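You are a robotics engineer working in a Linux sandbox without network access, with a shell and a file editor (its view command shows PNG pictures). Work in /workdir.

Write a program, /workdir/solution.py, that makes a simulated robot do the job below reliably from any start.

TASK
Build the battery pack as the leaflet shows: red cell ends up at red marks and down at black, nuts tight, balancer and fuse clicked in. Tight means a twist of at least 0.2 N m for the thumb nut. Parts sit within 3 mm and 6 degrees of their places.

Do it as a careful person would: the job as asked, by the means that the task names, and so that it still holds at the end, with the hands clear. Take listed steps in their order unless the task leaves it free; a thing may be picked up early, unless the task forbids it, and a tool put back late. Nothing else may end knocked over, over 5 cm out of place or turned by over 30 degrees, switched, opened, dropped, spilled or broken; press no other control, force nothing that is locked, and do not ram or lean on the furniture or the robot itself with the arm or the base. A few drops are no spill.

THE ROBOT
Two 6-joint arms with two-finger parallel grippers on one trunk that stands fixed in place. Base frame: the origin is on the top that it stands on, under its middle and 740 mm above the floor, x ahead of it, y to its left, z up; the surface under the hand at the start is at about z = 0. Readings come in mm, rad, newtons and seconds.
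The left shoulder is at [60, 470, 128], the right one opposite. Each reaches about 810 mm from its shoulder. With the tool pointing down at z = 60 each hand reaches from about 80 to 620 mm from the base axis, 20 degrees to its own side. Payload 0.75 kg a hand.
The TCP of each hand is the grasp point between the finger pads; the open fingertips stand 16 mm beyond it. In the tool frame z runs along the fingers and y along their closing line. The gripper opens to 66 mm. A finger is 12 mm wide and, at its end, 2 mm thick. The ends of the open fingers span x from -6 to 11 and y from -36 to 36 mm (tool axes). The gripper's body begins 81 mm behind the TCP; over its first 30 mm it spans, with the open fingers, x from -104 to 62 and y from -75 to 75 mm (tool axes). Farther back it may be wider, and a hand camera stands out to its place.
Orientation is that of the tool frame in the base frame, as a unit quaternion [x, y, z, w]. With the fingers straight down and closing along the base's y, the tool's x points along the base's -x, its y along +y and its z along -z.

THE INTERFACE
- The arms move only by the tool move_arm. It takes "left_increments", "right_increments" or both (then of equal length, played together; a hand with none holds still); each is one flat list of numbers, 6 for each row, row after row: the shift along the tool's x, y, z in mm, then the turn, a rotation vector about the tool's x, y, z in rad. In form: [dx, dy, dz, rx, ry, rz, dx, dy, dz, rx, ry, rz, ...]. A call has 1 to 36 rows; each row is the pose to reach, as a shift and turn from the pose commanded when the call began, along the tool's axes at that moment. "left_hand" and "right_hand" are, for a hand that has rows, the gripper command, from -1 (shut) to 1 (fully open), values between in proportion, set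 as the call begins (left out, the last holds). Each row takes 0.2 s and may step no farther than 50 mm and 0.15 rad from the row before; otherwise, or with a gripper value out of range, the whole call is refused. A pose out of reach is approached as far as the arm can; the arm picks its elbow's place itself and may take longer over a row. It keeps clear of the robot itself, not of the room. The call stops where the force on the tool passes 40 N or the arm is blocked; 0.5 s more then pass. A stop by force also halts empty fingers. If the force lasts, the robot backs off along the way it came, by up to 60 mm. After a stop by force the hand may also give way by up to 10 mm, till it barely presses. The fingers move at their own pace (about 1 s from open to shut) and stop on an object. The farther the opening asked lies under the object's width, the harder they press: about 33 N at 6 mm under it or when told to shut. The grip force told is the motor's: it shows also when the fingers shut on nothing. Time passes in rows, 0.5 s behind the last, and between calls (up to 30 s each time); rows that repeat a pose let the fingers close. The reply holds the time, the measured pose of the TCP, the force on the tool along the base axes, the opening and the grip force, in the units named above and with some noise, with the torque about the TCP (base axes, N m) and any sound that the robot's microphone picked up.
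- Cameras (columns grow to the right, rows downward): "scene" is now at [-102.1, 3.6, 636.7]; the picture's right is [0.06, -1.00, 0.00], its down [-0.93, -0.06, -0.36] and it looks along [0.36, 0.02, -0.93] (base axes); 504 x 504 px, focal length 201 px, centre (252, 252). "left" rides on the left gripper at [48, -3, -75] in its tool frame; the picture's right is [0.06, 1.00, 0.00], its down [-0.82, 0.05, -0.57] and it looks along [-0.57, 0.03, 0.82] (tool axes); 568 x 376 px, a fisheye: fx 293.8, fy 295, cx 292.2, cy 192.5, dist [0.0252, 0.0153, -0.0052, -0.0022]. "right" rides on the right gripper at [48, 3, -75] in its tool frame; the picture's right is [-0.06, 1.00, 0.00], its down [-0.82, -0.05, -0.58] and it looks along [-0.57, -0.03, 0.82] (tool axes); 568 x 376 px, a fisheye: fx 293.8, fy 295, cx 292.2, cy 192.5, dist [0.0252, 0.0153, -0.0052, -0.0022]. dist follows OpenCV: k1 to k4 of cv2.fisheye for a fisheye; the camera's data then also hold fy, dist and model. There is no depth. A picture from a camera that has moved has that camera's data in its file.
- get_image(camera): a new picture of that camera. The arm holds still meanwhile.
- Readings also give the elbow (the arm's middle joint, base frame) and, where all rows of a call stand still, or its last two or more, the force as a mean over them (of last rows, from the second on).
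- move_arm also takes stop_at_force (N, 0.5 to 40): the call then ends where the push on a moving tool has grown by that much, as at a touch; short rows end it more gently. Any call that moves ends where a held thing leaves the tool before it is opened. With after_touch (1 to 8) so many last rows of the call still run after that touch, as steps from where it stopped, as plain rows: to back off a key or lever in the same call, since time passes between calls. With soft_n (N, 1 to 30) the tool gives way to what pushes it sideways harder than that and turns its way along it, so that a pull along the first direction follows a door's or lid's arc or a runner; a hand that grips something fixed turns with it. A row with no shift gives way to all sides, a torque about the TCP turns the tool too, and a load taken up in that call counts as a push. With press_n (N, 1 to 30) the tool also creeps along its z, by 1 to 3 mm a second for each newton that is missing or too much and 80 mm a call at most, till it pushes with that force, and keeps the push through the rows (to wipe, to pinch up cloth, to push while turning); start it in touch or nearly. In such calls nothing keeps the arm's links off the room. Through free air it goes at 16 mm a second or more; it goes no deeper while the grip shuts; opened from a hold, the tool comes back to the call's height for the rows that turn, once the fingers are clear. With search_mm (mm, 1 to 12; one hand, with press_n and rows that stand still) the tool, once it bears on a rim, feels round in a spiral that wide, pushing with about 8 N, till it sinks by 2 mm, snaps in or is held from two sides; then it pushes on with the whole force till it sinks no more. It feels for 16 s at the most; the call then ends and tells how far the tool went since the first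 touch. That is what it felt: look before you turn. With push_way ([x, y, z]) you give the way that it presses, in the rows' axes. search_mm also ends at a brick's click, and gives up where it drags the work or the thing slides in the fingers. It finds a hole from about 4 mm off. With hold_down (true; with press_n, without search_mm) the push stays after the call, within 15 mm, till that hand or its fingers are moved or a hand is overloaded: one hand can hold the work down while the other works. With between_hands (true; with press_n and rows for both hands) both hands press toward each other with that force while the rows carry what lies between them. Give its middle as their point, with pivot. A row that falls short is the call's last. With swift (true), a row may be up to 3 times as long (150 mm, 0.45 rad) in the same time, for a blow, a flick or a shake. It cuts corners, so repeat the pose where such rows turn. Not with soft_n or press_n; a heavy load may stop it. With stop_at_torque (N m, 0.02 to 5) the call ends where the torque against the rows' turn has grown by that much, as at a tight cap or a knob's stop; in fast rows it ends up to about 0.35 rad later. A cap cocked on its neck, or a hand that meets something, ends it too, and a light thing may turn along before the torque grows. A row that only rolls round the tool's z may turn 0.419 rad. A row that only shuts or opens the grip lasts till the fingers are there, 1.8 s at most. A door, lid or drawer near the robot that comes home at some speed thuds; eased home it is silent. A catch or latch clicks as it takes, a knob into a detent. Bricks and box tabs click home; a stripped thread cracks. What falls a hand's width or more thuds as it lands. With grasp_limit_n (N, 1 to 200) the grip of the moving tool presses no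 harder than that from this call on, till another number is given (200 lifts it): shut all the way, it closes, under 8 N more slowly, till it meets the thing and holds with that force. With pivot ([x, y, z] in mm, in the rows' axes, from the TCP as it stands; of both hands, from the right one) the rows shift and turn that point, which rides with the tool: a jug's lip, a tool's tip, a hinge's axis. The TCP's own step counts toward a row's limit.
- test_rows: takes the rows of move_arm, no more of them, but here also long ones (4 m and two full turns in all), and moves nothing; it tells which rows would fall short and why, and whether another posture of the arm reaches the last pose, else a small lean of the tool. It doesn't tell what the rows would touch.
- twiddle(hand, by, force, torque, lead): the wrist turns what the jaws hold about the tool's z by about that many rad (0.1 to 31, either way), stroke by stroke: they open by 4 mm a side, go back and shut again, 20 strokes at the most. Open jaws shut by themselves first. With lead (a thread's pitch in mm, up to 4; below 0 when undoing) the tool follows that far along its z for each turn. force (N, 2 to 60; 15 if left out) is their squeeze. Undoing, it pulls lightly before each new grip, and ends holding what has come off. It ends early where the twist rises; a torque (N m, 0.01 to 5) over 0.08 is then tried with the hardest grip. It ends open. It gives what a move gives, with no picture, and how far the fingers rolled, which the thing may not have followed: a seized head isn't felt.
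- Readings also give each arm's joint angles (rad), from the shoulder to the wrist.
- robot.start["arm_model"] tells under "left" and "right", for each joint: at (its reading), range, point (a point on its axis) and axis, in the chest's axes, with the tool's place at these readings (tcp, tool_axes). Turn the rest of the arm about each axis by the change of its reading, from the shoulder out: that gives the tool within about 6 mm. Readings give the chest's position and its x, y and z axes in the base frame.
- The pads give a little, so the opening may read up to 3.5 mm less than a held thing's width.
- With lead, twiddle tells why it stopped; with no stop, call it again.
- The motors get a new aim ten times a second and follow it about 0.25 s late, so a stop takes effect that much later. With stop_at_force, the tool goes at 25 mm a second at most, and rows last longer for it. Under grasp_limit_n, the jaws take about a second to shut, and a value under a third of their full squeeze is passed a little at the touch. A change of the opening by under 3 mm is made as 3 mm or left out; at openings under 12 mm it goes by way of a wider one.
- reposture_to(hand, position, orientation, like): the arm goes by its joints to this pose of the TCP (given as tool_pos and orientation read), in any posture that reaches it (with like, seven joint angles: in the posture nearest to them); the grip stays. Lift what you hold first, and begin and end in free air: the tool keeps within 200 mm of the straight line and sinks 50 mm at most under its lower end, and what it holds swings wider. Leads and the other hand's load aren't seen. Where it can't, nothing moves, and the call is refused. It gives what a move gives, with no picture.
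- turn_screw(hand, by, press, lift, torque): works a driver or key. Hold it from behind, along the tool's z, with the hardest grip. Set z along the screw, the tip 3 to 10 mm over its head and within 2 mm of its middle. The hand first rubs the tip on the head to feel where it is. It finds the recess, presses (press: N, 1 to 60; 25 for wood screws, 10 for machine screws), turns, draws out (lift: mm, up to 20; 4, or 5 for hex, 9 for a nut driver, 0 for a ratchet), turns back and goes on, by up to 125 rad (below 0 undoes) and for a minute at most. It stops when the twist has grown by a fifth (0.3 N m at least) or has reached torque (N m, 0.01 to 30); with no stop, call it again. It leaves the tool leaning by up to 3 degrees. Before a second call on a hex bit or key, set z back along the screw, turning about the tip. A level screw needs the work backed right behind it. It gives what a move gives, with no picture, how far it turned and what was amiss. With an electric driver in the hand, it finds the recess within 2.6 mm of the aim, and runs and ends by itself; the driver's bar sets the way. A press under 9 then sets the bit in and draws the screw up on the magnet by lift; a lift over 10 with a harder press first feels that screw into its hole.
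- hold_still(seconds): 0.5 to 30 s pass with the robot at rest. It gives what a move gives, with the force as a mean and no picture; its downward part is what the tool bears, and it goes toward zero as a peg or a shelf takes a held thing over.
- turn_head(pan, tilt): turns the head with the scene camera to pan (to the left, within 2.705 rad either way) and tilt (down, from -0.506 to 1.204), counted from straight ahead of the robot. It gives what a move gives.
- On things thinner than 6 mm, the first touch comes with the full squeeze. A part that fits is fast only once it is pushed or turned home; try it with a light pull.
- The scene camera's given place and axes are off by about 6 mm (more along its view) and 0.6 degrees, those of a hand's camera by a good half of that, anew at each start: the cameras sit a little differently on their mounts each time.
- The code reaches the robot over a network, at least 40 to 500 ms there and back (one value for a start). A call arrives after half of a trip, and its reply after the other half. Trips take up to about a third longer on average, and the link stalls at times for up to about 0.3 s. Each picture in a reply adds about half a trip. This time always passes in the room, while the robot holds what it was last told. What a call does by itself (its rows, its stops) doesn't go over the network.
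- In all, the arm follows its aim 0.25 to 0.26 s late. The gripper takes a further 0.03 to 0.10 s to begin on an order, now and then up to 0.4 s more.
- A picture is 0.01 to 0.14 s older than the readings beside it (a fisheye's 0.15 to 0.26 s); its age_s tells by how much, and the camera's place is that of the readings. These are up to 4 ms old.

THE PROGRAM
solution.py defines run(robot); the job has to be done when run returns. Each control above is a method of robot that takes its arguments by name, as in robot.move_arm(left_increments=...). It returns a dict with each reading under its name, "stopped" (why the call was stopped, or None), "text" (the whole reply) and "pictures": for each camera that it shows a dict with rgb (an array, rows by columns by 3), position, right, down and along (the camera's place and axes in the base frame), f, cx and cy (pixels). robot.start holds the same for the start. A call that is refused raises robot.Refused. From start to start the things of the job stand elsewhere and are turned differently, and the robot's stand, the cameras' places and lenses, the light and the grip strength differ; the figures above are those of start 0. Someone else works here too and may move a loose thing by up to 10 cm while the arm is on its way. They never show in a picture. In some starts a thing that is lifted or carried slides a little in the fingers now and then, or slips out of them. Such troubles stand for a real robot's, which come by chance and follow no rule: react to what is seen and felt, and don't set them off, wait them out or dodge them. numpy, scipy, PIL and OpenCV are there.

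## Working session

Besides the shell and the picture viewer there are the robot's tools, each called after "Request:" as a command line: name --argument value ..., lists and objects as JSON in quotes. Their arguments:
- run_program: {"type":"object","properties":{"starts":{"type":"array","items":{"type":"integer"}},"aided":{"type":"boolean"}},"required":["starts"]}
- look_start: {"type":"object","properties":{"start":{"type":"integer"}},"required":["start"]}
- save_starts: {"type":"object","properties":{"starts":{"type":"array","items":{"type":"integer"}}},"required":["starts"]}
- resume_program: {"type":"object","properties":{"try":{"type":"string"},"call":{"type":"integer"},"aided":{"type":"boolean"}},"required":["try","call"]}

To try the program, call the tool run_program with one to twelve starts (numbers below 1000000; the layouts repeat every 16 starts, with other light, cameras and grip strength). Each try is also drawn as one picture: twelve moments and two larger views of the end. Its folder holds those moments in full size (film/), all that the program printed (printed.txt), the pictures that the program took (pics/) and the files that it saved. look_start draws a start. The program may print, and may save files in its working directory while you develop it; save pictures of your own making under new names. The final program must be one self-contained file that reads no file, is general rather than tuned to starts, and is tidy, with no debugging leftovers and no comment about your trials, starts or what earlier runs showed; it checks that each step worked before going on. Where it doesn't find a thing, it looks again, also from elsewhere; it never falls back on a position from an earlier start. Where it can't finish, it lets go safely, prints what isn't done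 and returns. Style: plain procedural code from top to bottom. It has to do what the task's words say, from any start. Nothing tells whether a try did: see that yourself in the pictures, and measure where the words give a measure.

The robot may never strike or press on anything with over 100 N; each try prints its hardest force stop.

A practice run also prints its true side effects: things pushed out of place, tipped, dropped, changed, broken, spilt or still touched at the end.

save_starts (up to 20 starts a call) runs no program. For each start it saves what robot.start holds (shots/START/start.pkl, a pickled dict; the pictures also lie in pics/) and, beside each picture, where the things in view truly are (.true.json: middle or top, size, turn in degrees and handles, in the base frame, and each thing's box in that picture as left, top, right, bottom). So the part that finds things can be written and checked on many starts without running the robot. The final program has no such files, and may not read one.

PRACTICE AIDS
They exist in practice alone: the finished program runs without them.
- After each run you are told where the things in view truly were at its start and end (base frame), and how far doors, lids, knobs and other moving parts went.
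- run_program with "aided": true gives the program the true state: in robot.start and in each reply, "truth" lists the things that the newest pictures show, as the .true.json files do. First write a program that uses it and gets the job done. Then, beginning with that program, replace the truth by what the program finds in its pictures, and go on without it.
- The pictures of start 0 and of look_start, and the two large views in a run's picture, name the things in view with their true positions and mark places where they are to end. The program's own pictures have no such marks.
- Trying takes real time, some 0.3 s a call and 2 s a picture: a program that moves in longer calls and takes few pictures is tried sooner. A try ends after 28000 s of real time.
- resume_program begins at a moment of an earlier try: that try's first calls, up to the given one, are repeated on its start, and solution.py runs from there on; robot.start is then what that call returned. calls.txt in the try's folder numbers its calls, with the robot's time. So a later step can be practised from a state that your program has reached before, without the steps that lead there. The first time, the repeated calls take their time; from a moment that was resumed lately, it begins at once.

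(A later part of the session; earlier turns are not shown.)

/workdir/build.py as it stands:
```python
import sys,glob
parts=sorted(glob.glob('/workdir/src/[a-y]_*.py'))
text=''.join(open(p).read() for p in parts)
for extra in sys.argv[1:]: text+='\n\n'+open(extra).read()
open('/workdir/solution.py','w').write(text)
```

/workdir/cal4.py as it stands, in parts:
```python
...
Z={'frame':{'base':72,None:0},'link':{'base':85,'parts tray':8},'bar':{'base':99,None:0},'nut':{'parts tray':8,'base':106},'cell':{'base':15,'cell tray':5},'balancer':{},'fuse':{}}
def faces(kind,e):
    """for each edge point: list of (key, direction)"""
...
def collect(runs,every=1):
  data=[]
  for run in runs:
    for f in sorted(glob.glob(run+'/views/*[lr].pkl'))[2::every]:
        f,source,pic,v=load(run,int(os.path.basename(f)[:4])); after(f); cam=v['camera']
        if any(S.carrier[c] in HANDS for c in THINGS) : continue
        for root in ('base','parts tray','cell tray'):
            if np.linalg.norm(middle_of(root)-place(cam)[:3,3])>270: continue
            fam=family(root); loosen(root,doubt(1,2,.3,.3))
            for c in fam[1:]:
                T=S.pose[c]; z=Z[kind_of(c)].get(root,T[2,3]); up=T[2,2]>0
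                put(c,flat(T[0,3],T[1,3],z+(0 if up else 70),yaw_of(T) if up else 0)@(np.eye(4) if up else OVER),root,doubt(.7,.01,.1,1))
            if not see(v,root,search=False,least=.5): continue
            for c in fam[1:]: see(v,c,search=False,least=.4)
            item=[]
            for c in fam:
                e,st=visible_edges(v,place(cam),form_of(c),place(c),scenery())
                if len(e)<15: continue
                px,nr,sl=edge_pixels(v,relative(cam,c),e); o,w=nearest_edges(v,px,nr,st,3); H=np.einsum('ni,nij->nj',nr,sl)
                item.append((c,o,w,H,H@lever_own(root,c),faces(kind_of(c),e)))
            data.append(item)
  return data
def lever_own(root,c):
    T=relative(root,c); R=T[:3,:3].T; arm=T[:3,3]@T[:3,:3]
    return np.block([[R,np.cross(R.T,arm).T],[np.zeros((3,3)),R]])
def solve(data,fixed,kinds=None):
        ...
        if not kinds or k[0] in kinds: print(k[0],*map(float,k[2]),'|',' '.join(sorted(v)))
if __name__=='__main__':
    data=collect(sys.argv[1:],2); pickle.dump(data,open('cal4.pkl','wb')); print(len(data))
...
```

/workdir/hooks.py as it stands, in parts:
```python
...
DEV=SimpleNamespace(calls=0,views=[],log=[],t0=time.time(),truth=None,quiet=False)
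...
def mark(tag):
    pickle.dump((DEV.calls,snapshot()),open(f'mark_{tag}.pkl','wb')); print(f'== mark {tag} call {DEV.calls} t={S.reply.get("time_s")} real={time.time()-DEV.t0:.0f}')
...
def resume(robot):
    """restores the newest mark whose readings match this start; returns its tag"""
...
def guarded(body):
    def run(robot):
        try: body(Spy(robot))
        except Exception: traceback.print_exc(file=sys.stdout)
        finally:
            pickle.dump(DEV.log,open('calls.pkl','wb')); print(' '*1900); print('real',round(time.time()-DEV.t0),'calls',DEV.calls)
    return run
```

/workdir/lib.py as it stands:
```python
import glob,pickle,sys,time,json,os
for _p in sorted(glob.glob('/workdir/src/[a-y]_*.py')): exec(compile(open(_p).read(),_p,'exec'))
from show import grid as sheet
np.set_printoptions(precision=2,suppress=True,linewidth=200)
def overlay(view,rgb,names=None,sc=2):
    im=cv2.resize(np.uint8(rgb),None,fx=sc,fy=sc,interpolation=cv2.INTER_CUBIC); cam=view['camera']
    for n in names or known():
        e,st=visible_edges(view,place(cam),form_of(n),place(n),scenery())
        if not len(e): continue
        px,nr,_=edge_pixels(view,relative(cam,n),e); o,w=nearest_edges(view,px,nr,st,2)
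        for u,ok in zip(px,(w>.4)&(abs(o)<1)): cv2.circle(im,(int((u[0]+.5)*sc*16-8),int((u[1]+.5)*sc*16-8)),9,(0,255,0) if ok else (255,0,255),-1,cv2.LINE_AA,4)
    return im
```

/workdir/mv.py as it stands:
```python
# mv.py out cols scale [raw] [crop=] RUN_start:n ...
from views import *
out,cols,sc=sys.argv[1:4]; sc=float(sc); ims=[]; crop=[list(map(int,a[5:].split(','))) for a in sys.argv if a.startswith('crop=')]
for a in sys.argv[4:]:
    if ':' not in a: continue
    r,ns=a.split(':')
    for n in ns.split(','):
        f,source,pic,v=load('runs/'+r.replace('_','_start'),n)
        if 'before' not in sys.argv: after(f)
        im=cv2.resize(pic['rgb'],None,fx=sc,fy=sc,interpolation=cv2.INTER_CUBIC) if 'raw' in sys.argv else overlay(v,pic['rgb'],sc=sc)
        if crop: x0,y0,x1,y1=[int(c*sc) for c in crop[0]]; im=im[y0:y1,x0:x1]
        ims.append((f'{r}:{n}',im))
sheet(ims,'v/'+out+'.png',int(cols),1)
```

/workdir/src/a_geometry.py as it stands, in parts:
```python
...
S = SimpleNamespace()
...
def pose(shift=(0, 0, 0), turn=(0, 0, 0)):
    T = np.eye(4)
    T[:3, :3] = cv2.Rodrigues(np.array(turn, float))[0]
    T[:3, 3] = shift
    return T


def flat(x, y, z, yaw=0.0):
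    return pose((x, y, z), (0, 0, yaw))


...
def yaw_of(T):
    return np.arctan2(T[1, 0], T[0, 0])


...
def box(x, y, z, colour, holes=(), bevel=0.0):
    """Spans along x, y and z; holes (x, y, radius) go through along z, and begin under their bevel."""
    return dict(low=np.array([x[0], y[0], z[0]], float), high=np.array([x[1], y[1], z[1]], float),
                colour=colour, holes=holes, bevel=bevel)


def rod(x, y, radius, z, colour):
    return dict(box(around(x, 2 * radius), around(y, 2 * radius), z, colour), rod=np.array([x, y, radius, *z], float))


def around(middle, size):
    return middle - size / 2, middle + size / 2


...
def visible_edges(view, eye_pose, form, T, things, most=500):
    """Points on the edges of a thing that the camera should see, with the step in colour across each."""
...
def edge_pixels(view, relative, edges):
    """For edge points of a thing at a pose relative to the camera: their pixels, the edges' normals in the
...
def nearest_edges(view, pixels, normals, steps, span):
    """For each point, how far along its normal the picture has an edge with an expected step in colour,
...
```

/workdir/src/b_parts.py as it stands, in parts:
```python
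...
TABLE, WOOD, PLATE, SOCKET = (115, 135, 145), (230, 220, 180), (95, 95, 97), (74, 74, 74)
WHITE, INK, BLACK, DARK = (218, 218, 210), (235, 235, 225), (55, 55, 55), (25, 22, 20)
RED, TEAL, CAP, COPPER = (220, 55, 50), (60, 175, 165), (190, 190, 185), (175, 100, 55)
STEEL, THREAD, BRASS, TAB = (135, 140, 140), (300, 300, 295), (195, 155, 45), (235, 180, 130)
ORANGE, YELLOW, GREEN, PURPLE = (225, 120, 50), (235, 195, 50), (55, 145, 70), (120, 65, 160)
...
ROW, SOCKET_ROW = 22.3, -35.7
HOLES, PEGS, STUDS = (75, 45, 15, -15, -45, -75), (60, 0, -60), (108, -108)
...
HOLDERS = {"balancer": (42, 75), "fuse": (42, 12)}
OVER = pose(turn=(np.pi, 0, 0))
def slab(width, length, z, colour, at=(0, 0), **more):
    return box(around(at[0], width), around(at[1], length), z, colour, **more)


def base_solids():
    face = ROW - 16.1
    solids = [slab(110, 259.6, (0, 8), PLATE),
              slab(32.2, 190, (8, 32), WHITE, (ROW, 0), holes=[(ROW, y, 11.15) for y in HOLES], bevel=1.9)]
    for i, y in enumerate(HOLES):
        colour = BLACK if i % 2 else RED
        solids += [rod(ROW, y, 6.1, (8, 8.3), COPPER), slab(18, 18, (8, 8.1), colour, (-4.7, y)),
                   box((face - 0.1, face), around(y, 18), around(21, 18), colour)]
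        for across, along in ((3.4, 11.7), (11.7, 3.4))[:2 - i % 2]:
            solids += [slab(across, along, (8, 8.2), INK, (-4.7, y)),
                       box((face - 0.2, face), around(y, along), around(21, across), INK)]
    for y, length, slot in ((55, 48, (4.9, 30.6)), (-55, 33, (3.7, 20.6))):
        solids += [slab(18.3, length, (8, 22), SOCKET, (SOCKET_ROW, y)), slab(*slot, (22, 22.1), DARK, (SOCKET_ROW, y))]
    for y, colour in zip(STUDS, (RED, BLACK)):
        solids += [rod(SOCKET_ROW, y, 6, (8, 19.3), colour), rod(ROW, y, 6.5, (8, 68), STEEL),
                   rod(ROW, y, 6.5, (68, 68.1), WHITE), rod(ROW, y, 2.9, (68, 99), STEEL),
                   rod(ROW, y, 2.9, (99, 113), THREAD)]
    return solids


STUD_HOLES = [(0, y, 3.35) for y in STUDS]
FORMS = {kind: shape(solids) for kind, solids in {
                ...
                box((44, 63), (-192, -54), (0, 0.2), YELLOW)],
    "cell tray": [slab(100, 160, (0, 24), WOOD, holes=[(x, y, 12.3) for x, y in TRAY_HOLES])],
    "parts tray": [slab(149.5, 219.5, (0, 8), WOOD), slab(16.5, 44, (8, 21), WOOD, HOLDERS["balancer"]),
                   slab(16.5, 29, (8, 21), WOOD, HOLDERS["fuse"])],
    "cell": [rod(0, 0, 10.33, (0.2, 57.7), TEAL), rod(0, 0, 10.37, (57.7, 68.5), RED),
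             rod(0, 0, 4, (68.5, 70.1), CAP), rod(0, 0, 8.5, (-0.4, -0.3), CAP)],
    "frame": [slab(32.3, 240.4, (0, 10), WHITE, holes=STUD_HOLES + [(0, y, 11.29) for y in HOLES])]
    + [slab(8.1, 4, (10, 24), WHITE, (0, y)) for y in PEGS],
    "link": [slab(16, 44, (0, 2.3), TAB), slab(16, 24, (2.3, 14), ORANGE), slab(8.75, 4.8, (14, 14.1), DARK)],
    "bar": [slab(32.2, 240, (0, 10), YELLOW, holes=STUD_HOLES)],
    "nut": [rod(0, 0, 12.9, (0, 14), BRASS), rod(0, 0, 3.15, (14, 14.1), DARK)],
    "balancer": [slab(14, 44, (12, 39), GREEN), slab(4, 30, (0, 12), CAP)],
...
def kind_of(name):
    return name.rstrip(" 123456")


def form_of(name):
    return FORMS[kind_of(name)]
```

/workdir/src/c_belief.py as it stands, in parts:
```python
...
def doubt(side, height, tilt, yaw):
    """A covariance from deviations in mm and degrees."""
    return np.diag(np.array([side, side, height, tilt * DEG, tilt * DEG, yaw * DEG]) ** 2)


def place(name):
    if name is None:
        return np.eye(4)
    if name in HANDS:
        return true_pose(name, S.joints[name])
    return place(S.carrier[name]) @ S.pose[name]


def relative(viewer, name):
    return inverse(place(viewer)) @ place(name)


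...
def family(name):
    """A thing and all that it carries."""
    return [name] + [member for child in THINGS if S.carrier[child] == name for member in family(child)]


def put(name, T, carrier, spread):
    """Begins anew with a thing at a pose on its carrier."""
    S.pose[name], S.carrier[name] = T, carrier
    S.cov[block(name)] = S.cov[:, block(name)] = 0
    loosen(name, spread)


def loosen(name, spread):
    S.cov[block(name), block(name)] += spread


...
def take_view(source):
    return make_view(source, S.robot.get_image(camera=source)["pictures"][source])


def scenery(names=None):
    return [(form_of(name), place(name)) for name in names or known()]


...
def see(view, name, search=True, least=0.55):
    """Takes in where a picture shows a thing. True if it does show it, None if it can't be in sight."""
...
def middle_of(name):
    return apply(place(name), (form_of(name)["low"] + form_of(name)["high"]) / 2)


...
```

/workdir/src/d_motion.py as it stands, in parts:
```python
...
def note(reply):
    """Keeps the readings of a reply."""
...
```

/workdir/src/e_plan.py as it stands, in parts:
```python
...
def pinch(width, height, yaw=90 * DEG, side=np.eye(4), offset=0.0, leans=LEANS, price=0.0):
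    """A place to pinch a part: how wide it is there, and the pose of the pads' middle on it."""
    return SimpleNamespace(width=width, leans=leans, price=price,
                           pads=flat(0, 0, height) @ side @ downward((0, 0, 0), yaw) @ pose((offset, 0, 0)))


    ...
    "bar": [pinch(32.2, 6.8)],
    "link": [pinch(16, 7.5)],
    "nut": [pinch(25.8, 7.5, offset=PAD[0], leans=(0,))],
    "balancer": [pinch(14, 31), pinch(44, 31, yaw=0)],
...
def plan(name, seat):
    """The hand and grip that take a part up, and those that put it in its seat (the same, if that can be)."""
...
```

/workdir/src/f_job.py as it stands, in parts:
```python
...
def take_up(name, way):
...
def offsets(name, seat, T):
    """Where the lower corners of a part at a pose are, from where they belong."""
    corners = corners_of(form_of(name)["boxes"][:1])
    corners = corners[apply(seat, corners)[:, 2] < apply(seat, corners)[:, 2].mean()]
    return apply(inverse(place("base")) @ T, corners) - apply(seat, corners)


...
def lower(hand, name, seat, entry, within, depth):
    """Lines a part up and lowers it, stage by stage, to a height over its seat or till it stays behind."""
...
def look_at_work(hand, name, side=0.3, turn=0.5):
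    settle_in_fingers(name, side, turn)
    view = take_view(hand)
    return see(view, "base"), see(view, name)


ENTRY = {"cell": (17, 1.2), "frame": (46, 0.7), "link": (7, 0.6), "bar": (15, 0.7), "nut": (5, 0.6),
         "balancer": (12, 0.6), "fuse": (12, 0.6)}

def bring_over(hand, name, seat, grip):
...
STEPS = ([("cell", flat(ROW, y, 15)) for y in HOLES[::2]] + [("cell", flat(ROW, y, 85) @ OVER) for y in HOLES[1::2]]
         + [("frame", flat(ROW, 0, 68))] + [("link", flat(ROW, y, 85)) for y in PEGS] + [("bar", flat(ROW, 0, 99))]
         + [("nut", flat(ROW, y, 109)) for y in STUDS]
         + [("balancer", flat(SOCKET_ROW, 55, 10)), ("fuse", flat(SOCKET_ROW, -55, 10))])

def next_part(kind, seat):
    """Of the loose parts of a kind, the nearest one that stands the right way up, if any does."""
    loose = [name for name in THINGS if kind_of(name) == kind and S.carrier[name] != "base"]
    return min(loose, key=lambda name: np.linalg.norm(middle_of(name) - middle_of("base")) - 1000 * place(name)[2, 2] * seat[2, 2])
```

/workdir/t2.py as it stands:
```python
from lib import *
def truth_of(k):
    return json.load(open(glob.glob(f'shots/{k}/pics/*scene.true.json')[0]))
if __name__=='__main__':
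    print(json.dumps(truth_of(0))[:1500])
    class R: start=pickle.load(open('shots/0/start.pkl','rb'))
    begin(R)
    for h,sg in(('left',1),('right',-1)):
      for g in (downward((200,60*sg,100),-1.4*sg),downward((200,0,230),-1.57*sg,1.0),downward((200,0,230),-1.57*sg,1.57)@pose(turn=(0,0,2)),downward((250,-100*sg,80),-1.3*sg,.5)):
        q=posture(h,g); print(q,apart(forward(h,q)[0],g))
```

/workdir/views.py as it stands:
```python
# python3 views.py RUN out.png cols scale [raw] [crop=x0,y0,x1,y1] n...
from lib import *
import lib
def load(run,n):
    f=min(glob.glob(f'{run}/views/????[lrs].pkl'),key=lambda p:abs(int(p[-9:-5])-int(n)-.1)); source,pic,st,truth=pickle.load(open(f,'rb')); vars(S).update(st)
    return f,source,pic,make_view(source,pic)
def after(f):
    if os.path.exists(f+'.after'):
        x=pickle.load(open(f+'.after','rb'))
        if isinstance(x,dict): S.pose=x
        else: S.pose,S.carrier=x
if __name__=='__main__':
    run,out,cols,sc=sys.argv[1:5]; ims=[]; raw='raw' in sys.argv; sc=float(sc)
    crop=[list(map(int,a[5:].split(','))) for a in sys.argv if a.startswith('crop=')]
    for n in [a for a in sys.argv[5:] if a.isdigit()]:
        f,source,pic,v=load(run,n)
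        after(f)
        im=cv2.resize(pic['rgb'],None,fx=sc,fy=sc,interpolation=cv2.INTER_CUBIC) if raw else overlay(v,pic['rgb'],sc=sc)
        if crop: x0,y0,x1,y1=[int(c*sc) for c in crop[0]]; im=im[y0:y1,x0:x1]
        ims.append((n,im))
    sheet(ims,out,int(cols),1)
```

View /workdir/v/a.png

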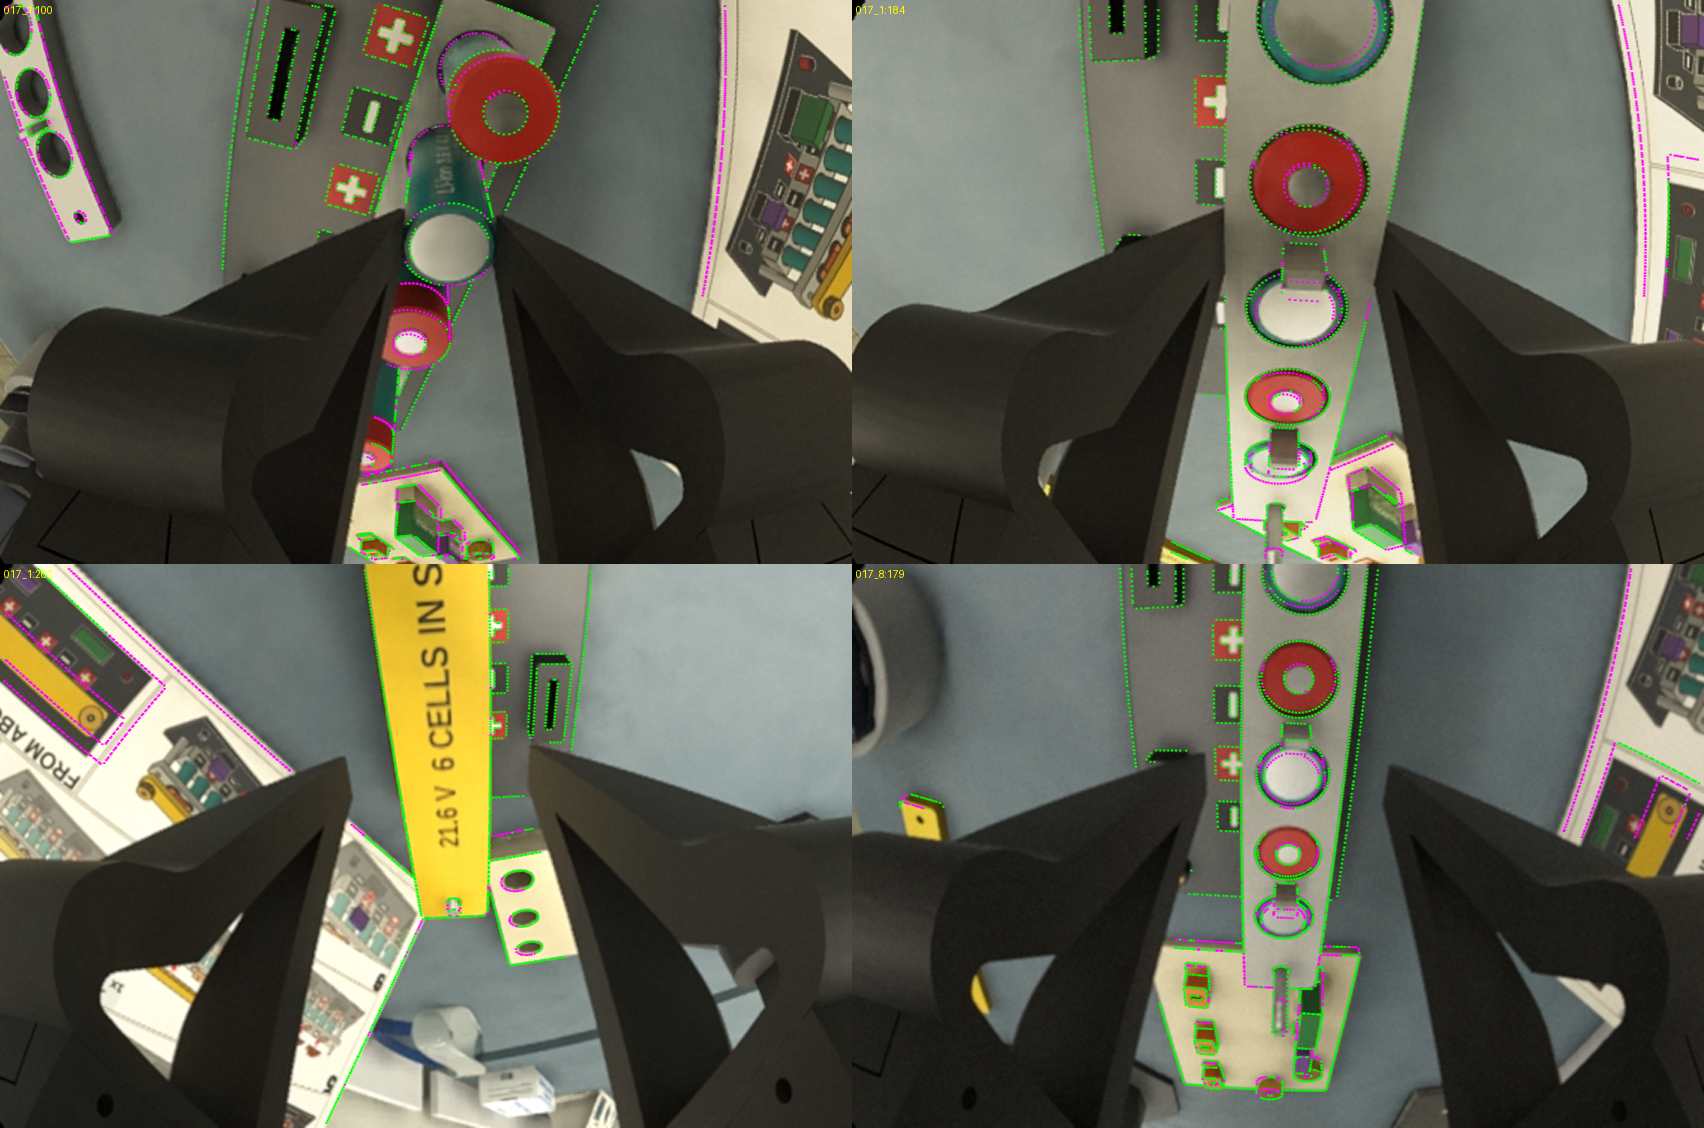

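```bash
cd /workdir; export OMP_NUM_THREADS=1; cat > cal5.py <<'E'
from cal4 import *
def collect2(runs):
  data=[]
  for run in runs:
    for f in sorted(glob.glob(run+'/views/*[lr].pkl'))[2:]:
        f,source,pic,v=load(run,int(os.path.basename(f)[:4])); after(f); cam=v['camera']; root='base'
        if np.linalg.norm(middle_of(root)-place(cam)[:3,3])>260: continue
        fam=family(root); loosen(root,doubt(1,2,.3,.3))
        for c in fam[1:]:
            T=S.pose[c]; z=Z[kind_of(c)].get(root,T[2,3]); up=T[2,2]>0
            put(c,flat(T[0,3],T[1,3],z+(0 if up else 70),yaw_of(T) if up else 0)@(np.eye(4) if up else OVER),root,doubt(.7,.01,.1,1))
        if not see(v,root,search=False,least=.6): continue
        for c in fam[1:]: see(v,c,search=False,least=.4)
        item=[]
        for c in fam:
            e,st=visible_edges(v,place(cam),form_of(c),place(c),scenery())
            if len(e)<15: continue
            px,nr,sl=edge_pixels(v,relative(cam,c),e); o,w=nearest_edges(v,px,nr,st,3); H=np.einsum('ni,nij->nj',nr,sl)
            item.append((c,o,w,H,H@lever_own(root,c),faces(kind_of(c),e)))
        data.append(item)
  return data
if __name__=='__main__':
    if len(sys.argv)>1: data=collect2(sys.argv[1:]); pickle.dump(data,open('cal5.pkl','wb'))
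    else: data=pickle.load(open('cal5.pkl','rb'))
    print(len(data))
    solve(data,lambda k:(k[0],k[3],k[4]) in {('frame','z',10),('link','z',14),('bar','z',10)} or (k[3]=='x' and (k[0]!='base' and k[4]==0 or k[4]==ROW)))
E
time python3 cal5.py runs/017_start{1,4,8} runs/016_start{0,1}; cat t3.py
```

```text
201
bar 32.2 240.0 10.0 | x -16.1>-15.97(0.9) x 16.1>15.90(1.0) z 10>10.00(1.0)
base 3.7 20.6 0.1 | ly 10.3>10.22(1.0) x -33.85>-33.87(1.0) x -37.55>-37.47(1.0) z 22.1>22.71(1.0)
base 4.9 30.6 0.1 | ly 15.3>15.28(1.0) x -33.25>-33.35(1.0) x -38.15>-37.90(1.0) z 22.1>22.91(1.0)
base 0.1 18.0 18.0 | ly 9>9.12(0.9) x 6.2>6.35(1.0)
base 12.0 12.0 11.3 | r 6>5.87(0.9) x -35.7>-35.62(0.9) z 19.3>21.03(0.7) z 8>9.35(1.0)
base 18.0 18.0 0.1 | ly 9>8.95(1.0) x -13.7>-13.54(1.0) x 4.3>4.32(0.8) z 8.1>9.10(1.0)
base 18.3 33.0 14.0 | ly 16.5>16.41(1.0) x -26.55>-26.71(1.0) x -44.85>-44.62(1.0) z 22>22.99(1.0) z 8>9.08(1.0)
base 18.3 48.0 14.0 | ly 24>23.92(1.0) x -26.55>-26.68(1.0) x -44.85>-44.58(1.0) z 22>23.18(1.0) z 8>8.96(1.0)
base 110.0 259.6 8.0 | ly 129.8>130.23(0.9) x -55>-54.86(1.0) x 55>55.46(0.9) z 0>-0.99(0.9) z 8>8.00(0.9)
base 5.8 5.8 31.0 | r 2.9>2.88(0.7) x 22.3>22.31(0.7) z 68>70.27(0.6) z 99>101.03(0.6)
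base 13.0 13.0 60.0 | r 6.5>6.43(0.9) x 22.3>22.31(0.9) z 68>69.56(0.9)
base 12.2 12.2 0.3 | r 6.1>5.83(0.9) x 22.3>22.31(0.9) z 8.3>13.18(0.9)
base 13.0 13.0 0.1 | r 6.5>6.42(0.9) x 22.3>22.31(0.9) z 68.1>69.57(0.9)
base 32.2 190.0 24.0 | hr 11.15>11.30(0.6) hz 30.1>30.34(0.6) ly 95>95.09(0.8) x 38.4>38.56(1.0) x 6.2>6.27(0.9) z 32>32.98(1.0) z 8>9.58(0.6)
base 0.1 18.0 18.0 | ly 9>8.87(0.9) x 6.2>6.32(1.0)
base 12.0 12.0 11.3 | r 6>5.92(1.0) x -35.7>-35.76(1.0) z 19.3>20.08(0.9) z 8>9.28(1.0)
base 18.0 18.0 0.1 | ly 9>9.08(1.0) x -13.7>-13.66(1.0) x 4.3>4.34(1.0) z 8.1>9.10(1.0)
base 3.4 11.7 0.2 | ly 5.85>5.87(1.0) x -3>-2.92(1.0) x -6.4>-6.29(1.0) z 8.2>9.05(1.0)
base 11.7 3.4 0.2 | ly 1.7>1.68(1.0) x -10.55>-10.47(1.0) x 1.15>1.25(1.0) z 8.2>9.08(1.0)
base 5.8 5.8 14.0 | r 2.9>2.93(0.6) x 22.3>22.30(0.6) z 113>113.75(0.6)
cell 20.7 20.7 57.5 | r 10.33>10.29(0.6) x 0>0.00(0.6) z 0.2>0.20(0.5) z 57.7>57.87(0.9)
cell 8.0 8.0 1.6 | r 4>3.94(0.8) x 0>0.00(0.8) z 68.5>69.27(0.8) z 70.1>69.92(0.9)
cell 17.0 17.0 0.1 | r 8.5>8.39(0.8) x 0>0.00(0.8) z -0.3>-0.42(0.8)
cell 20.7 20.7 10.8 | r 10.37>10.33(0.8) x 0>-0.00(0.8) z 57.7>57.98(0.9) z 68.5>68.37(0.8)
frame 8.1 4.0 14.0 | ly 2>1.77(0.6) x -4.05>-3.95(0.6) x 4.05>4.05(0.7) z 10>10.00(0.9) z 24>22.88(0.5)
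frame 32.3 240.4 10.0 | hr 11.29>11.42(1.0) hr 3.35>3.49(1.0) hz 10>10.18(1.0) ly 120.2>120.47(0.8) x -16.15>-16.10(0.9) x 16.15>16.16(1.0) z 10>10.00(0.9)
link 8.8 4.8 0.1 | ly 2.4>2.46(0.9) x -4.38>-4.54(0.9) x 4.38>4.03(0.9) z 14.1>13.91(0.9)
link 16.0 24.0 11.7 | ly 12>11.67(0.8) x -8>-7.97(0.8) x 8>7.61(0.7) z 14>14.00(0.8) z 2.3>2.49(0.5)
link 16.0 44.0 2.3 | ly 22>21.42(0.7) x -8>-8.01(0.9) x 8>7.76(0.8) z 0>0.60(0.7) z 2.3>2.18(0.8)
from lib import *
from t2 import truth_of
KN={'pack base':'base','cell frame':'frame','clamp bar':'bar','balancer module':'balancer','fuse':'fuse','round cell':'cell','cell link':'link','thumb nut':'nut'}
def setup(k):
    class R: start=pickle.load(open(f'shots/{k}/start.pkl','rb'))
    begin(R); cnt={}
    for t in truth_of(k)['things']:
        if t['name'] not in KN: continue
        kind=KN[t['name']]; cnt[kind]=cnt.get(kind,0)+1; n=kind+(f' {cnt[kind]}' if kind in('cell','link','nut') else '')
        T=flat(*t['centre'][:2],t['foot_top_z'][0],(t['yaw']+90)*DEG)
        if t['tilt']>90: T=flat(0,0,70)@T@OVER
        put(n,T,None,0)
if __name__=='__main__':
  for k in map(int,sys.argv[1:]):
    setup(k); t=time.time(); out=[]
    for kind,seat in STEPS:
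        n=next_part(kind,seat); a,b=plan(n,seat)
        d=lambda w:'-' if w is None else f"{w.hand[0]}{w.grip.width:.0f}/{w.grip.price*12:.0f}"
        s=kind[:3]+':'+d(a)+('' if a is b else '>'+d(b))
        if b:
            pr,T=best_turn(b.hand,n,place('base')@seat,b.grip.hand,b.grip.width+6); H=T@b.grip.hand
            s+=f"[{wrap(yaw_of(H)+np.pi-yaw_of(place('base')))/DEG:.0f} {pr:.1f}]"
        out.append(s); put(n,seat,'base',0)
    print(k,' '.join(out),round(time.time()-t,1))
real	4m25.200s
user	4m22.436s
sys	0m2.385s
```

```bash
cd /workdir; export OMP_NUM_THREADS=1; python3 - <<'E'
import re
p='src/b_parts.py'; s=open(p).read()
a=s.index('def base_solids'); b=s.index('STUD_HOLES =')
s=s[:a]+'''def base_solids():
    face = ROW - 16
    solids = [slab(110.3, 260.3, (-1, 8), PLATE, (0.3, 0)),
              slab(32.2, 190, (9, 33), WHITE, (ROW, 0), holes=[(ROW, y, 11.3) for y in HOLES], bevel=2.6)]
    for i, y in enumerate(HOLES):
        colour = BLACK if i % 2 else RED
        solids += [rod(ROW, y, 5.85, (13, 13.2), COPPER), slab(18, 18, (8.9, 9), colour, (-4.65, y)),
                   box((face - 0.2, face), around(y, 18), around(22, 18), colour)]
        for across, along in ((3.4, 11.7), (11.7, 3.4))[:2 - i % 2]:
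            solids += [slab(across, along, (9, 9.1), INK, (-4.65, y)),
                       box((face - 0.3, face), around(y, along), around(22, across), INK)]
    for y, length, slot in ((55, 47.8, (4.6, 30.6)), (-55, 32.8, (3.6, 20.5))):
        solids += [slab(17.9, length, (9, 23), SOCKET, (SOCKET_ROW, y)), slab(*slot, (23, 23.1), DARK, (SOCKET_ROW, y))]
    for y, colour in zip(STUDS, (RED, BLACK)):
        solids += [rod(SOCKET_ROW, y, 5.9, (9, 20.5), colour), rod(ROW, y, 6.45, (9, 69.5), STEEL),
                   rod(ROW, y, 6.45, (69.5, 69.6), WHITE), rod(ROW, y, 2.9, (69.6, 101), STEEL),
                   rod(ROW, y, 2.9, (101, 114.5), THREAD)]
    return solids


'''+s[b:]
s=s.replace('(0, y, 3.35) for y in STUDS','(0, y, 3.45) for y in STUDS').replace('(0, y, 11.29)','(0, y, 11.4)').replace('slab(8.1, 4, (10, 24)','slab(8, 3.7, (10, 23.5)')
s=s.replace('slab(16, 44, (0, 2.3), TAB), slab(16, 24, (2.3, 14), ORANGE), slab(8.75, 4.8','slab(15.9, 43.5, (0.3, 2.3), TAB), slab(15.8, 23.6, (2.3, 14), ORANGE), slab(8.6, 4.8')
s=s.replace('slab(32.2, 240, (0, 10), YELLOW','slab(32, 240, (0, 10), YELLOW').replace('(0, 0, 12.3)','(0, 0, 12)').replace('(x, y, 12.3)','(x, y, 12)')
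s=s.replace('rod(0, 0, 3.15, (14, 14.1), DARK)','rod(0, 0, 3.25, (14, 14.1), DARK)')
s=s.replace('''slab(149.5, 219.5, (0, 8), WOOD), slab(16.5, 44, (8, 21), WOOD, HOLDERS["balancer"]),
                   slab(16.5, 29, (8, 21), WOOD, HOLDERS["fuse"])''','''slab(149.5, 219.5, (0, 8), WOOD), slab(17.5, 44, (8, 22), WOOD, HOLDERS["balancer"]),
                   slab(17.5, 29, (8, 22), WOOD, HOLDERS["fuse"])''')
open(p,'w').write(s)
p='src/f_job.py'; s=open(p).read()
s=s.replace('flat(ROW, 0, 68)','flat(ROW, 0, 72)').replace('"cell": (17, 1.2), "frame": (46, 0.7), "link": (7, 0.6), "bar": (15, 0.7), "nut": (5, 0.6)','"cell": (18, 1.2), "frame": (43.5, 0.7), "link": (10, 0.6), "bar": (16.5, 0.7), "nut": (6.5, 0.6)').replace('"balancer": (12, 0.6), "fuse": (12, 0.6)','"balancer": (13, 0.6), "fuse": (13, 0.6)').replace('55, 10))','55, 11))')
open(p,'w').write(s)
p='src/e_plan.py'; s=open(p).read()
s=s.replace('pinch(16, 7.5)','pinch(16, 8.5)').replace('pinch(25.8, 7.5','pinch(25.8, 8.5')
open(p,'w').write(s)
E
python3 t3.py $(seq 0 15) | sed -E 's/cel:[^ ]+ [0-9.]+\] //g'
```

```text
0 fra:l32/0[-90 0.0] lin:r16/24[90 0.1] lin:r16/0[90 0.8] lin:r16/0[90 0.0] bar:r32/12[90 0.1] nut:r26/0>- nut:r26/0[60 0.0] bal:r14/12[90 0.4] fus:r12/0[90 0.1] 7.3
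1 fra:l32/0[-90 0.1] lin:l16/24[-90 0.5] lin:r16/12[90 1.2] lin:r16/0[90 0.2] bar:r32/12[90 1.5] nut:r26/0>- nut:r26/0[90 0.0] bal:l14/24[90 1.5] fus:r29/0[-180 0.3] 7.4
2 fra:l32/0[-90 0.0] lin:r16/24[90 0.1] lin:r16/12[90 0.1] lin:r16/0[90 0.0] bar:r32/12[90 0.1] nut:r26/0>- nut:r26/0[60 0.0] bal:r14/24[90 0.4] fus:r12/0[90 0.1] 6.8
3 fra:l32/0[-90 0.0] lin:l16/36[-90 0.6] lin:r16/12[90 1.0] lin:r16/0[90 0.1] bar:r32/12[90 1.3] nut:r26/0>- nut:r26/0[75 0.0] bal:r44/0>- fus:r12/0[90 0.0] 7.8
4 fra:l32/0[-90 0.0] lin:r16/12[90 0.0] lin:r16/0[90 0.0] lin:r16/0[90 0.0] bar:r32/0[90 0.0] nut:r26/0>- nut:r26/0[75 0.0] bal:r14/12[90 0.3] fus:r12/0[90 0.0] 5.7
5 fra:l32/0[-90 0.0] lin:r16/12[90 0.1] lin:r16/0[90 0.0] lin:r16/0[90 0.0] bar:r32/0[90 0.0] nut:r26/0>- nut:r26/0[60 0.0] bal:r14/0[-90 1.5] fus:r12/0[90 0.1] 5.6
6 fra:l32/0[-90 0.0] lin:l16/24[-90 0.3] lin:r16/12[90 1.0] lin:r16/0[90 0.0] bar:r32/12[90 1.2] nut:r26/0>- nut:r26/0[75 0.0] bal:r14/24[90 0.4] fus:r12/0[90 0.0] 6.8
7 fra:l32/0[-90 0.0] lin:r16/24[90 0.2] lin:r16/12[90 0.1] lin:r16/0[90 0.1] bar:r32/12[90 0.1] nut:r26/0>- nut:r26/0[45 0.0] bal:r14/12[90 0.4] fus:r12/0[90 0.1] 7.0
8 fra:l32/0[-90 0.0] lin:r16/0[90 1.1] lin:r16/0[90 0.0] lin:r16/0[90 0.0] bar:r32/0[90 0.0] nut:r26/0>- nut:r26/0[60 0.0] bal:r44/0[0 0.2] fus:r12/0[90 0.1] 8.4
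9 fra:l32/0[-90 0.0] lin:r16/12[90 0.0] lin:r16/0[90 0.0] lin:r16/0[90 0.0] bar:r32/0[90 0.0] nut:r26/0>- nut:r26/0[60 0.0] bal:r44/12[-180 0.5] fus:r29/0[0 0.3] 8.2
10 fra:l32/0[-90 0.0] lin:r16/24[90 0.1] lin:r16/12[90 0.1] lin:r16/0[90 0.0] bar:r32/12[90 0.1] nut:r26/0>- nut:r26/0[60 0.0] bal:r14/12[-90 1.6] fus:r12/0[90 0.1] 8.6
11 fra:l32/0[-90 0.0] lin:r16/0[90 1.2] lin:r16/0[90 0.0] lin:r16/0[90 0.0] bar:r32/0[90 0.0] nut:r26/0>- nut:r26/0[75 0.0] bal:r44/0[0 0.3] fus:r12/0[90 0.0] 6.3
12 fra:l32/0[-90 0.0] lin:r16/0[90 0.0] lin:r16/0[90 0.0] lin:r16/0[90 0.0] bar:r32/0[90 0.0] nut:r26/0>- nut:r26/0[60 0.0] bal:r44/0[0 0.3] fus:r12/0[90 0.1] 6.8
13 fra:l32/0[-90 0.0] lin:r16/24[90 0.1] lin:r16/12[90 0.0] lin:r16/0[90 0.0] bar:r32/12[90 0.0] nut:r26/0>- nut:r26/0[75 0.0] bal:r14/24[90 0.4] fus:r12/0[90 0.1] 7.8
14 fra:l32/0[-90 0.0] lin:r16/0[90 0.0] lin:r16/0[90 0.0] lin:r16/0[90 0.1] bar:r32/0[90 0.0] nut:r26/0>- nut:r26/0[60 0.0] bal:r44/0[0 0.2] fus:r12/0[90 0.1] 6.6
15 fra:l32/0[-90 0.0] lin:r16/12[90 0.1] lin:r16/0[90 0.0] lin:r16/0[90 0.0] bar:r32/0[90 0.0] nut:r26/0>- nut:r26/0[60 0.0] bal:r44/0[0 0.2] fus:r29/0[0 0.2] 5.9
```

```bash
cd /workdir; export OMP_NUM_THREADS=1; cat > exp6.py <<'E'
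def tell(kind):
    for t in DEV.truth or []:
        t=t if isinstance(t,dict) else {}
        if t.get('name') in kind and (t['foot_top_z'][0]>60 or t['name']=='pack base' or 'module' in t['name'] or t['name']=='fuse'): print('  TRUE',t['name'],t['centre'],t['foot_top_z'],t['yaw'],t['tilt'])
def body(robot):
    resume(robot)
    seat=flat(ROW,-108,109); name=next_part('nut',seat); a,b=plan(name,seat); h=a.hand
    print(take_up(name,a))
    seat=bring_over(h,name,seat,b.grip); mark('over')
    lower(h,name,seat,6.5,0.6,3)
    look_at_work(h,name); print(offsets(name,seat,place(name)).mean(0), 'tilt',place(h)[:3,2]*57); tell(['thumb nut','pack base','clamp bar']); mark('on')
    for k in range(5):
        r=robot.twiddle(hand=h,by=6.3 if k<2 else 25,force=15,torque=0.3,lead=1.0); note(r); print(r['text'])
        v=take_view(h); tell(['thumb nut','pack base','clamp bar'])
        if r['stopped']: break
run=guarded(body)
E
python3 build.py hooks.py exp6.py
```

```text
(no output)
```

Request:
resume_program --try "017_start1" --call 282 --aided true

```text
start 1: the program ran to its end; ended at 718 s after 22 calls; force stops 0; side effects: none; picture: runs/018_start1/film.png
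truly, at the start (base frame, mm): pack base middle [225.0, 102.0, 58.0], turned -113.0 degrees; round cell middle [292.0, 347.0, 40.0], turned -103.0 degrees; round cell middle [250.0, 411.0, 40.0], turned -53.0 degrees; round cell middle [226.0, 309.0, 40.0], turned -3.0 degrees; round cell middle [281.0, 297.0, 40.0], turned 47.0 degrees; round cell middle [238.0, 360.0, 40.0], turned 97.0 degrees; round cell middle [304.0, 398.0, 40.0], turned 147.0 degrees; cell frame middle [89.0, 233.0, 12.0], turned -91.0 degrees; clamp bar middle [0.0, -180.0, 5.0], turned -72.0 degrees; cell link middle [148.0, -163.0, 15.0], turned -75.0 degrees; cell link middle [170.0, -231.0, 15.0], turned -71.0 degrees; cell link middle [193.0, -299.0, 15.0], turned -67.0 degrees; thumb nut middle [270.0, -246.0, 15.0], turned -72.0 degrees; thumb nut middle [251.0, -299.0, 15.0], turned -72.0 degrees; balancer module middle [223.0, -135.0, 30.0], turned -72.0 degrees; fuse middle [243.0, -195.0, 26.0], turned -72.0 degrees
truly, at the end (base frame, mm): pack base middle [225.0, 102.0, 58.0], turned -113.0 degrees; round cell middle [251.0, 107.0, 50.0], turned -143.0 degrees; round cell middle [239.0, 80.0, 50.0], turned -138.0 degrees; round cell middle [275.0, 162.0, 50.0], turned -60.0 degrees; round cell middle [263.0, 134.0, 50.0], turned -9.0 degrees; round cell middle [227.0, 52.0, 50.0], turned 41.0 degrees; round cell middle [215.0, 25.0, 50.0], turned -94.0 degrees; cell frame middle [245.0, 94.0, 84.0], turned -113.0 degrees; clamp bar middle [245.0, 94.0, 104.0], turned -113.0 degrees; thumb nut middle [202.0, -6.0, 120.0], turned 81.0 degrees; thumb nut middle [251.0, -299.0, 15.0], turned -72.0 degrees; balancer module middle [223.0, -135.0, 30.0], turned -72.0 degrees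; fuse middle [242.0, -195.0, 26.0], turned -72.0 degrees; cell carrier middle [264.0, 354.0, 12.0], turned -103.0 degrees; pack parts board middle [208.0, -218.0, 11.0], turned -72.0 degrees; leaflet middle [477.0, 110.0, 133.0], turned -83.0 degrees
0.14, 0.02, -0.1]
right_finger_gap: 40.1
right_grasp_force: 0.0
right_joint angles: [1.274, 0.468, 0.0, 1.223, 0.017, 1.449, 1.922]
right_elbow: [115.1, -290.0, 368.9]
chest position: [0.2, -0.0, 128.2]
chest axes: [[1.0, 0.0, 0.0], [0.0, 1.0, 0.0], [0.0, 0.0, 1.0]]
head pan, tilt: [0.051, 1.201]
fingers rolled: 2.845
strokes: 5
stopped: it turns too hard, or the strokes slip, at about 0.22 N m
  TRUE pack base [225.0, 102.0, 58.0] [0.0, 116.0] -113.0 0
  TRUE clamp bar [245.0, 94.0, 104.0] [99.0, 109.0] -113.0 0
  TRUE thumb nut [202.0, -6.0, 120.0] [113.0, 127.0] 81.0 0
                                                                                                                                                                                                                                                                                                                                                                                                                                                                                                                                                                                                                                                                                                                                                                                                                                                                                                                                                                                                                                                                                                                                                                                                                                                                                                                                                                                                                                                                                                                                                                                                                                 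                                                                                                                                                                                                                                                                                                                                           
real 1081 calls 304
```

```bash
cd /workdir; grep -vE '^(left|right|chest|head)' runs/018_start1/printed.txt | cut -c1-330
```

```text
resumed /workdir/runs/017_start1/mark_10.pkl
   [283] move r r21 {'right_hand': 0.2666666666666666} t=604.1 p=[275.4, -240.5, 82.9] F=[0.5, -0.1, 3.9] gap=42.7  
   <284> right offsets [-0.2 -0.8  1.  -1.   0.7  1.1]
   <284> parts tray: 0.98  step [-4.5  0.1 -0.6  0.5  0.9 -0.6] (0.4s)
   <284> nut 1: 0.63  step [-0.9  0.2  1.7  0.4 -0.9 -1. ] (0.3s)
   [285] move r r4  t=607.5 p=[265.7, -241.9, 45.1] F=[0.8, -0.7, 4.2] gap=42.7  
   <286> right offsets [-0.2  0.1 -0.2 -1.5  1.2  0.7]
   <286> parts tray: 0.94  step [-0.6 -0.3  0.2 -0.1  0.1  0.1] (0.1s)
   <286> nut 1: 0.65  step [ 0.3 -0.1 -0.5 -0.1  0.1 -1.1] (0.2s)
   [287] move r r2  t=609.8 p=[267.8, -243.9, 44.1] F=[0.5, 0.7, 2.5] gap=42.7  
   [288] move r r4  t=611.6 p=[268.1, -244.3, 27.3] F=[-0.3, 0.2, 3.3] gap=42.7  
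grip miss [-0.3  0.4 -0.1  0.1 -0.   0.1]
   [289] move r r2 {'right_hand': -1.0} t=613.3 p=[267.9, -244.8, 26.3] F=[3.4, 2.7, 5.5] gap=24.5  
   [290] move r r5  t=615.3 p=[267.9, -244.4, 53.0] F=[-0.3, 1.0, -5.8] gap=24.5  
True
   [291] move r r17  t=619.7 p=[193.2, -3.6, 161.3] F=[-3.9, -11.1, -3.5] gap=24.5  
   <292> right offsets [-0.2  0.1 -0.2 -1.6  0.9  0.7]
   <292> base: 0.89  step [ 1.3  1.5 -1.5 -0.  -0.1  0.4] (0.5s)
   <292> nut 1: 0.51 NOT SEEN step [-0. -0.  0.  0. -0.  0.] (0.3s)
   [293] move r r4  t=622.9 p=[202.0, -4.2, 140.2] F=[-0.4, 0.6, 2.1] gap=24.5  
   <294> right offsets [ 0.  -0.3  0.1 -1.5  1.   1.2]
   <294> base: 0.87  step [ 0.2  0.2  0.1  0.   0.1 -0. ] (0.1s)
   <294> nut 1: 0.53 NOT SEEN step [ 0. -0.  0.  0.  0. -0.] (0.3s)
== mark over call 294 t=622.9 real=892
   [295] move r r2  t=625.4 p=[199.7, -4.4, 137.7] F=[4.7, 13.1, 1.0] gap=24.5  
line up 1.14 [-3.6  0.   4.2  3.4 -3.6  0.3]
   [296] move r r2  t=626.7 p=[200.7, -4.5, 139.1] F=[1.0, 0.0, -3.8] gap=24.5  
line up 2.27 [-1.6  0.   2.1 -6.5 -2.4  3.6]
   [297] move r r2  t=628.2 p=[198.6, -4.1, 140.9] F=[0.3, -1.9, -6.0] gap=24.5  
line up 0.36 [ 0.4  0.  -2.  -0.7  3.6 -4.9]
   [298] move r r4  t=630.0 p=[198.5, -3.8, 135.0] F=[-1.9, -9.3, -1.6] gap=24.5  
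entered [-0.3 -0.1  0.8] [-1.9, -9.3, -1.6]
   [299] move r r3  t=631.6 p=[198.2, -3.7, 130.9] F=[-0.5, -2.7, 2.0] gap=24.5  
   <300> right offsets [ 0.1 -0.3  0.1 -1.5  1.   1.3]
   <300> base: 0.66  step [-0.3 -0.1 -0.2 -0.1  0.   0. ] (0.1s)
   <300> nut 1: 0.69  step [ 0.2  0.5 -1.3 -1.6  0.3 -0. ] (0.3s)
[-0.2  0.4  1.9] tilt [  0.1  -0.2 -57. ]
  TRUE pack base [225.0, 102.0, 58.0] [0.0, 116.0] -113.0 0
  TRUE clamp bar [245.0, 94.0, 104.0] [99.0, 109.0] -113.0 0
  TRUE thumb nut [202.0, -6.0, 122.0] [115.0, 129.0] -69.0 0
== mark on call 300 t=631.6 real=912
   [301] twid r r0 {'hand': 'right', 'by': 6.3, 'force': 15, 'torque': 0.3, 'lead': 1.0} t=681.9 p=[198.1, -3.5, 134.0] F=[-1.2, -2.6, -1.3] gap=38.3  fingers rolled: 6.301 strokes: 6
time_s: 681.9
fingers rolled: 6.301
strokes: 6
  TRUE pack base [225.0, 102.0, 58.0] [0.0, 116.0] -113.0 0
  TRUE clamp bar [245.0, 94.0, 104.0] [99.0, 109.0] -113.0 0
  TRUE thumb nut [202.0, -6.0, 121.0] [114.0, 128.0] -67.0 0
   [303] twid r r0 {'hand': 'right', 'by': 6.3, 'force': 15, 'torque': 0.3, 'lead': 1.0} t=716.9 p=[198.9, -3.6, 133.2] F=[0.8, 2.2, 1.3] gap=40.1 it turns too hard, or the strokes slip, at about 0.22 N m fingers rolled: 2.845 strokes: 5 stopped: it turns too hard, or the strokes slip, at about 0.22 N m
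time_s: 716.9
fingers rolled: 2.845
strokes: 5
stopped: it turns too hard, or the strokes slip, at about 0.22 N m
  TRUE pack base [225.0, 102.0, 58.0] [0.0, 116.0] -113.0 0
  TRUE clamp bar [245.0, 94.0, 104.0] [99.0, 109.0] -113.0 0
  TRUE thumb nut [202.0, -6.0, 120.0] [113.0, 127.0] 81.0 0
                                                                                                                                                                                                                                                                                                                                          
real 1081 calls 304
```

```bash
cd /workdir; export OMP_NUM_THREADS=1; python3 - <<'E'
import pickle,numpy as np
L=pickle.load(open('runs/018_start1/calls.pkl','rb'))
for c in L[-3:]: print(c[0],c[1],c[3]['right_wrist_torque'],c[3]['right_joint angles'],c[3]['right_grasp_force'],list(c[3].keys()))
st=pickle.load(open('shots/1/start.pkl','rb')); print(st['arm_model']['right']['range'])
E
python3 mv.py a 2 1.5 018_1:286,294,300,304
```

```text
299 move_arm [0.14, 0.01, 0.05] [1.272, 0.461, 0.0, 1.243, 0.024, 1.428, 0.089] 21.8 ['stopped', 'text', 'time_s', 'left_tool_pos', 'left_orientation', 'left_contact_force', 'left_wrist_torque', 'left_finger_gap', 'left_grasp_force', 'left_joint angles', 'left_elbow', 'right_tool_pos', 'right_orientation', 'right_contact_force', 'right_wrist_torque', 'right_finger_gap', 'right_grasp_force', 'right_joint angles', 'right_elbow', "right joints allow a turn about the tool's z of", 'chest position', 'chest axes', 'head pan, tilt', 'truth']
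301 twiddle [-0.04, -0.02, 0.09] [1.274, 0.468, 0.0, 1.22, 0.023, 1.454, 0.871] 0.1 ['stopped', 'text', 'time_s', 'left_tool_pos', 'left_orientation', 'left_contact_force', 'left_mean force', 'left_wrist_torque', 'left_finger_gap', 'left_grasp_force', 'left_joint angles', 'left_elbow', 'right_tool_pos', 'right_orientation', 'right_contact_force', 'right_mean force', 'right_wrist_torque', 'right_finger_gap', 'right_grasp_force', 'right_joint angles', 'right_elbow', 'chest position', 'chest axes', 'head pan, tilt', 'fingers rolled', 'strokes', 'truth']
303 twiddle [-0.14, 0.02, -0.1] [1.274, 0.468, 0.0, 1.223, 0.017, 1.449, 1.922] 0.0 ['stopped', 'text', 'time_s', 'left_tool_pos', 'left_orientation', 'left_contact_force', 'left_mean force', 'left_wrist_torque', 'left_finger_gap', 'left_grasp_force', 'left_joint angles', 'left_elbow', 'right_tool_pos', 'right_orientation', 'right_contact_force', 'right_mean force', 'right_wrist_torque', 'right_finger_gap', 'right_grasp_force', 'right_joint angles', 'right_elbow', 'chest position', 'chest axes', 'head pan, tilt', 'fingers rolled', 'strokes', 'truth']
[[-3.05433, 3.05433], [-1.81514, 1.22173], [0.0, 0.0], [0.03491, 3.10669], [-3.05433, 3.05433], [-1.8326, 2.19911], [-3.05433, 3.05433]]
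```

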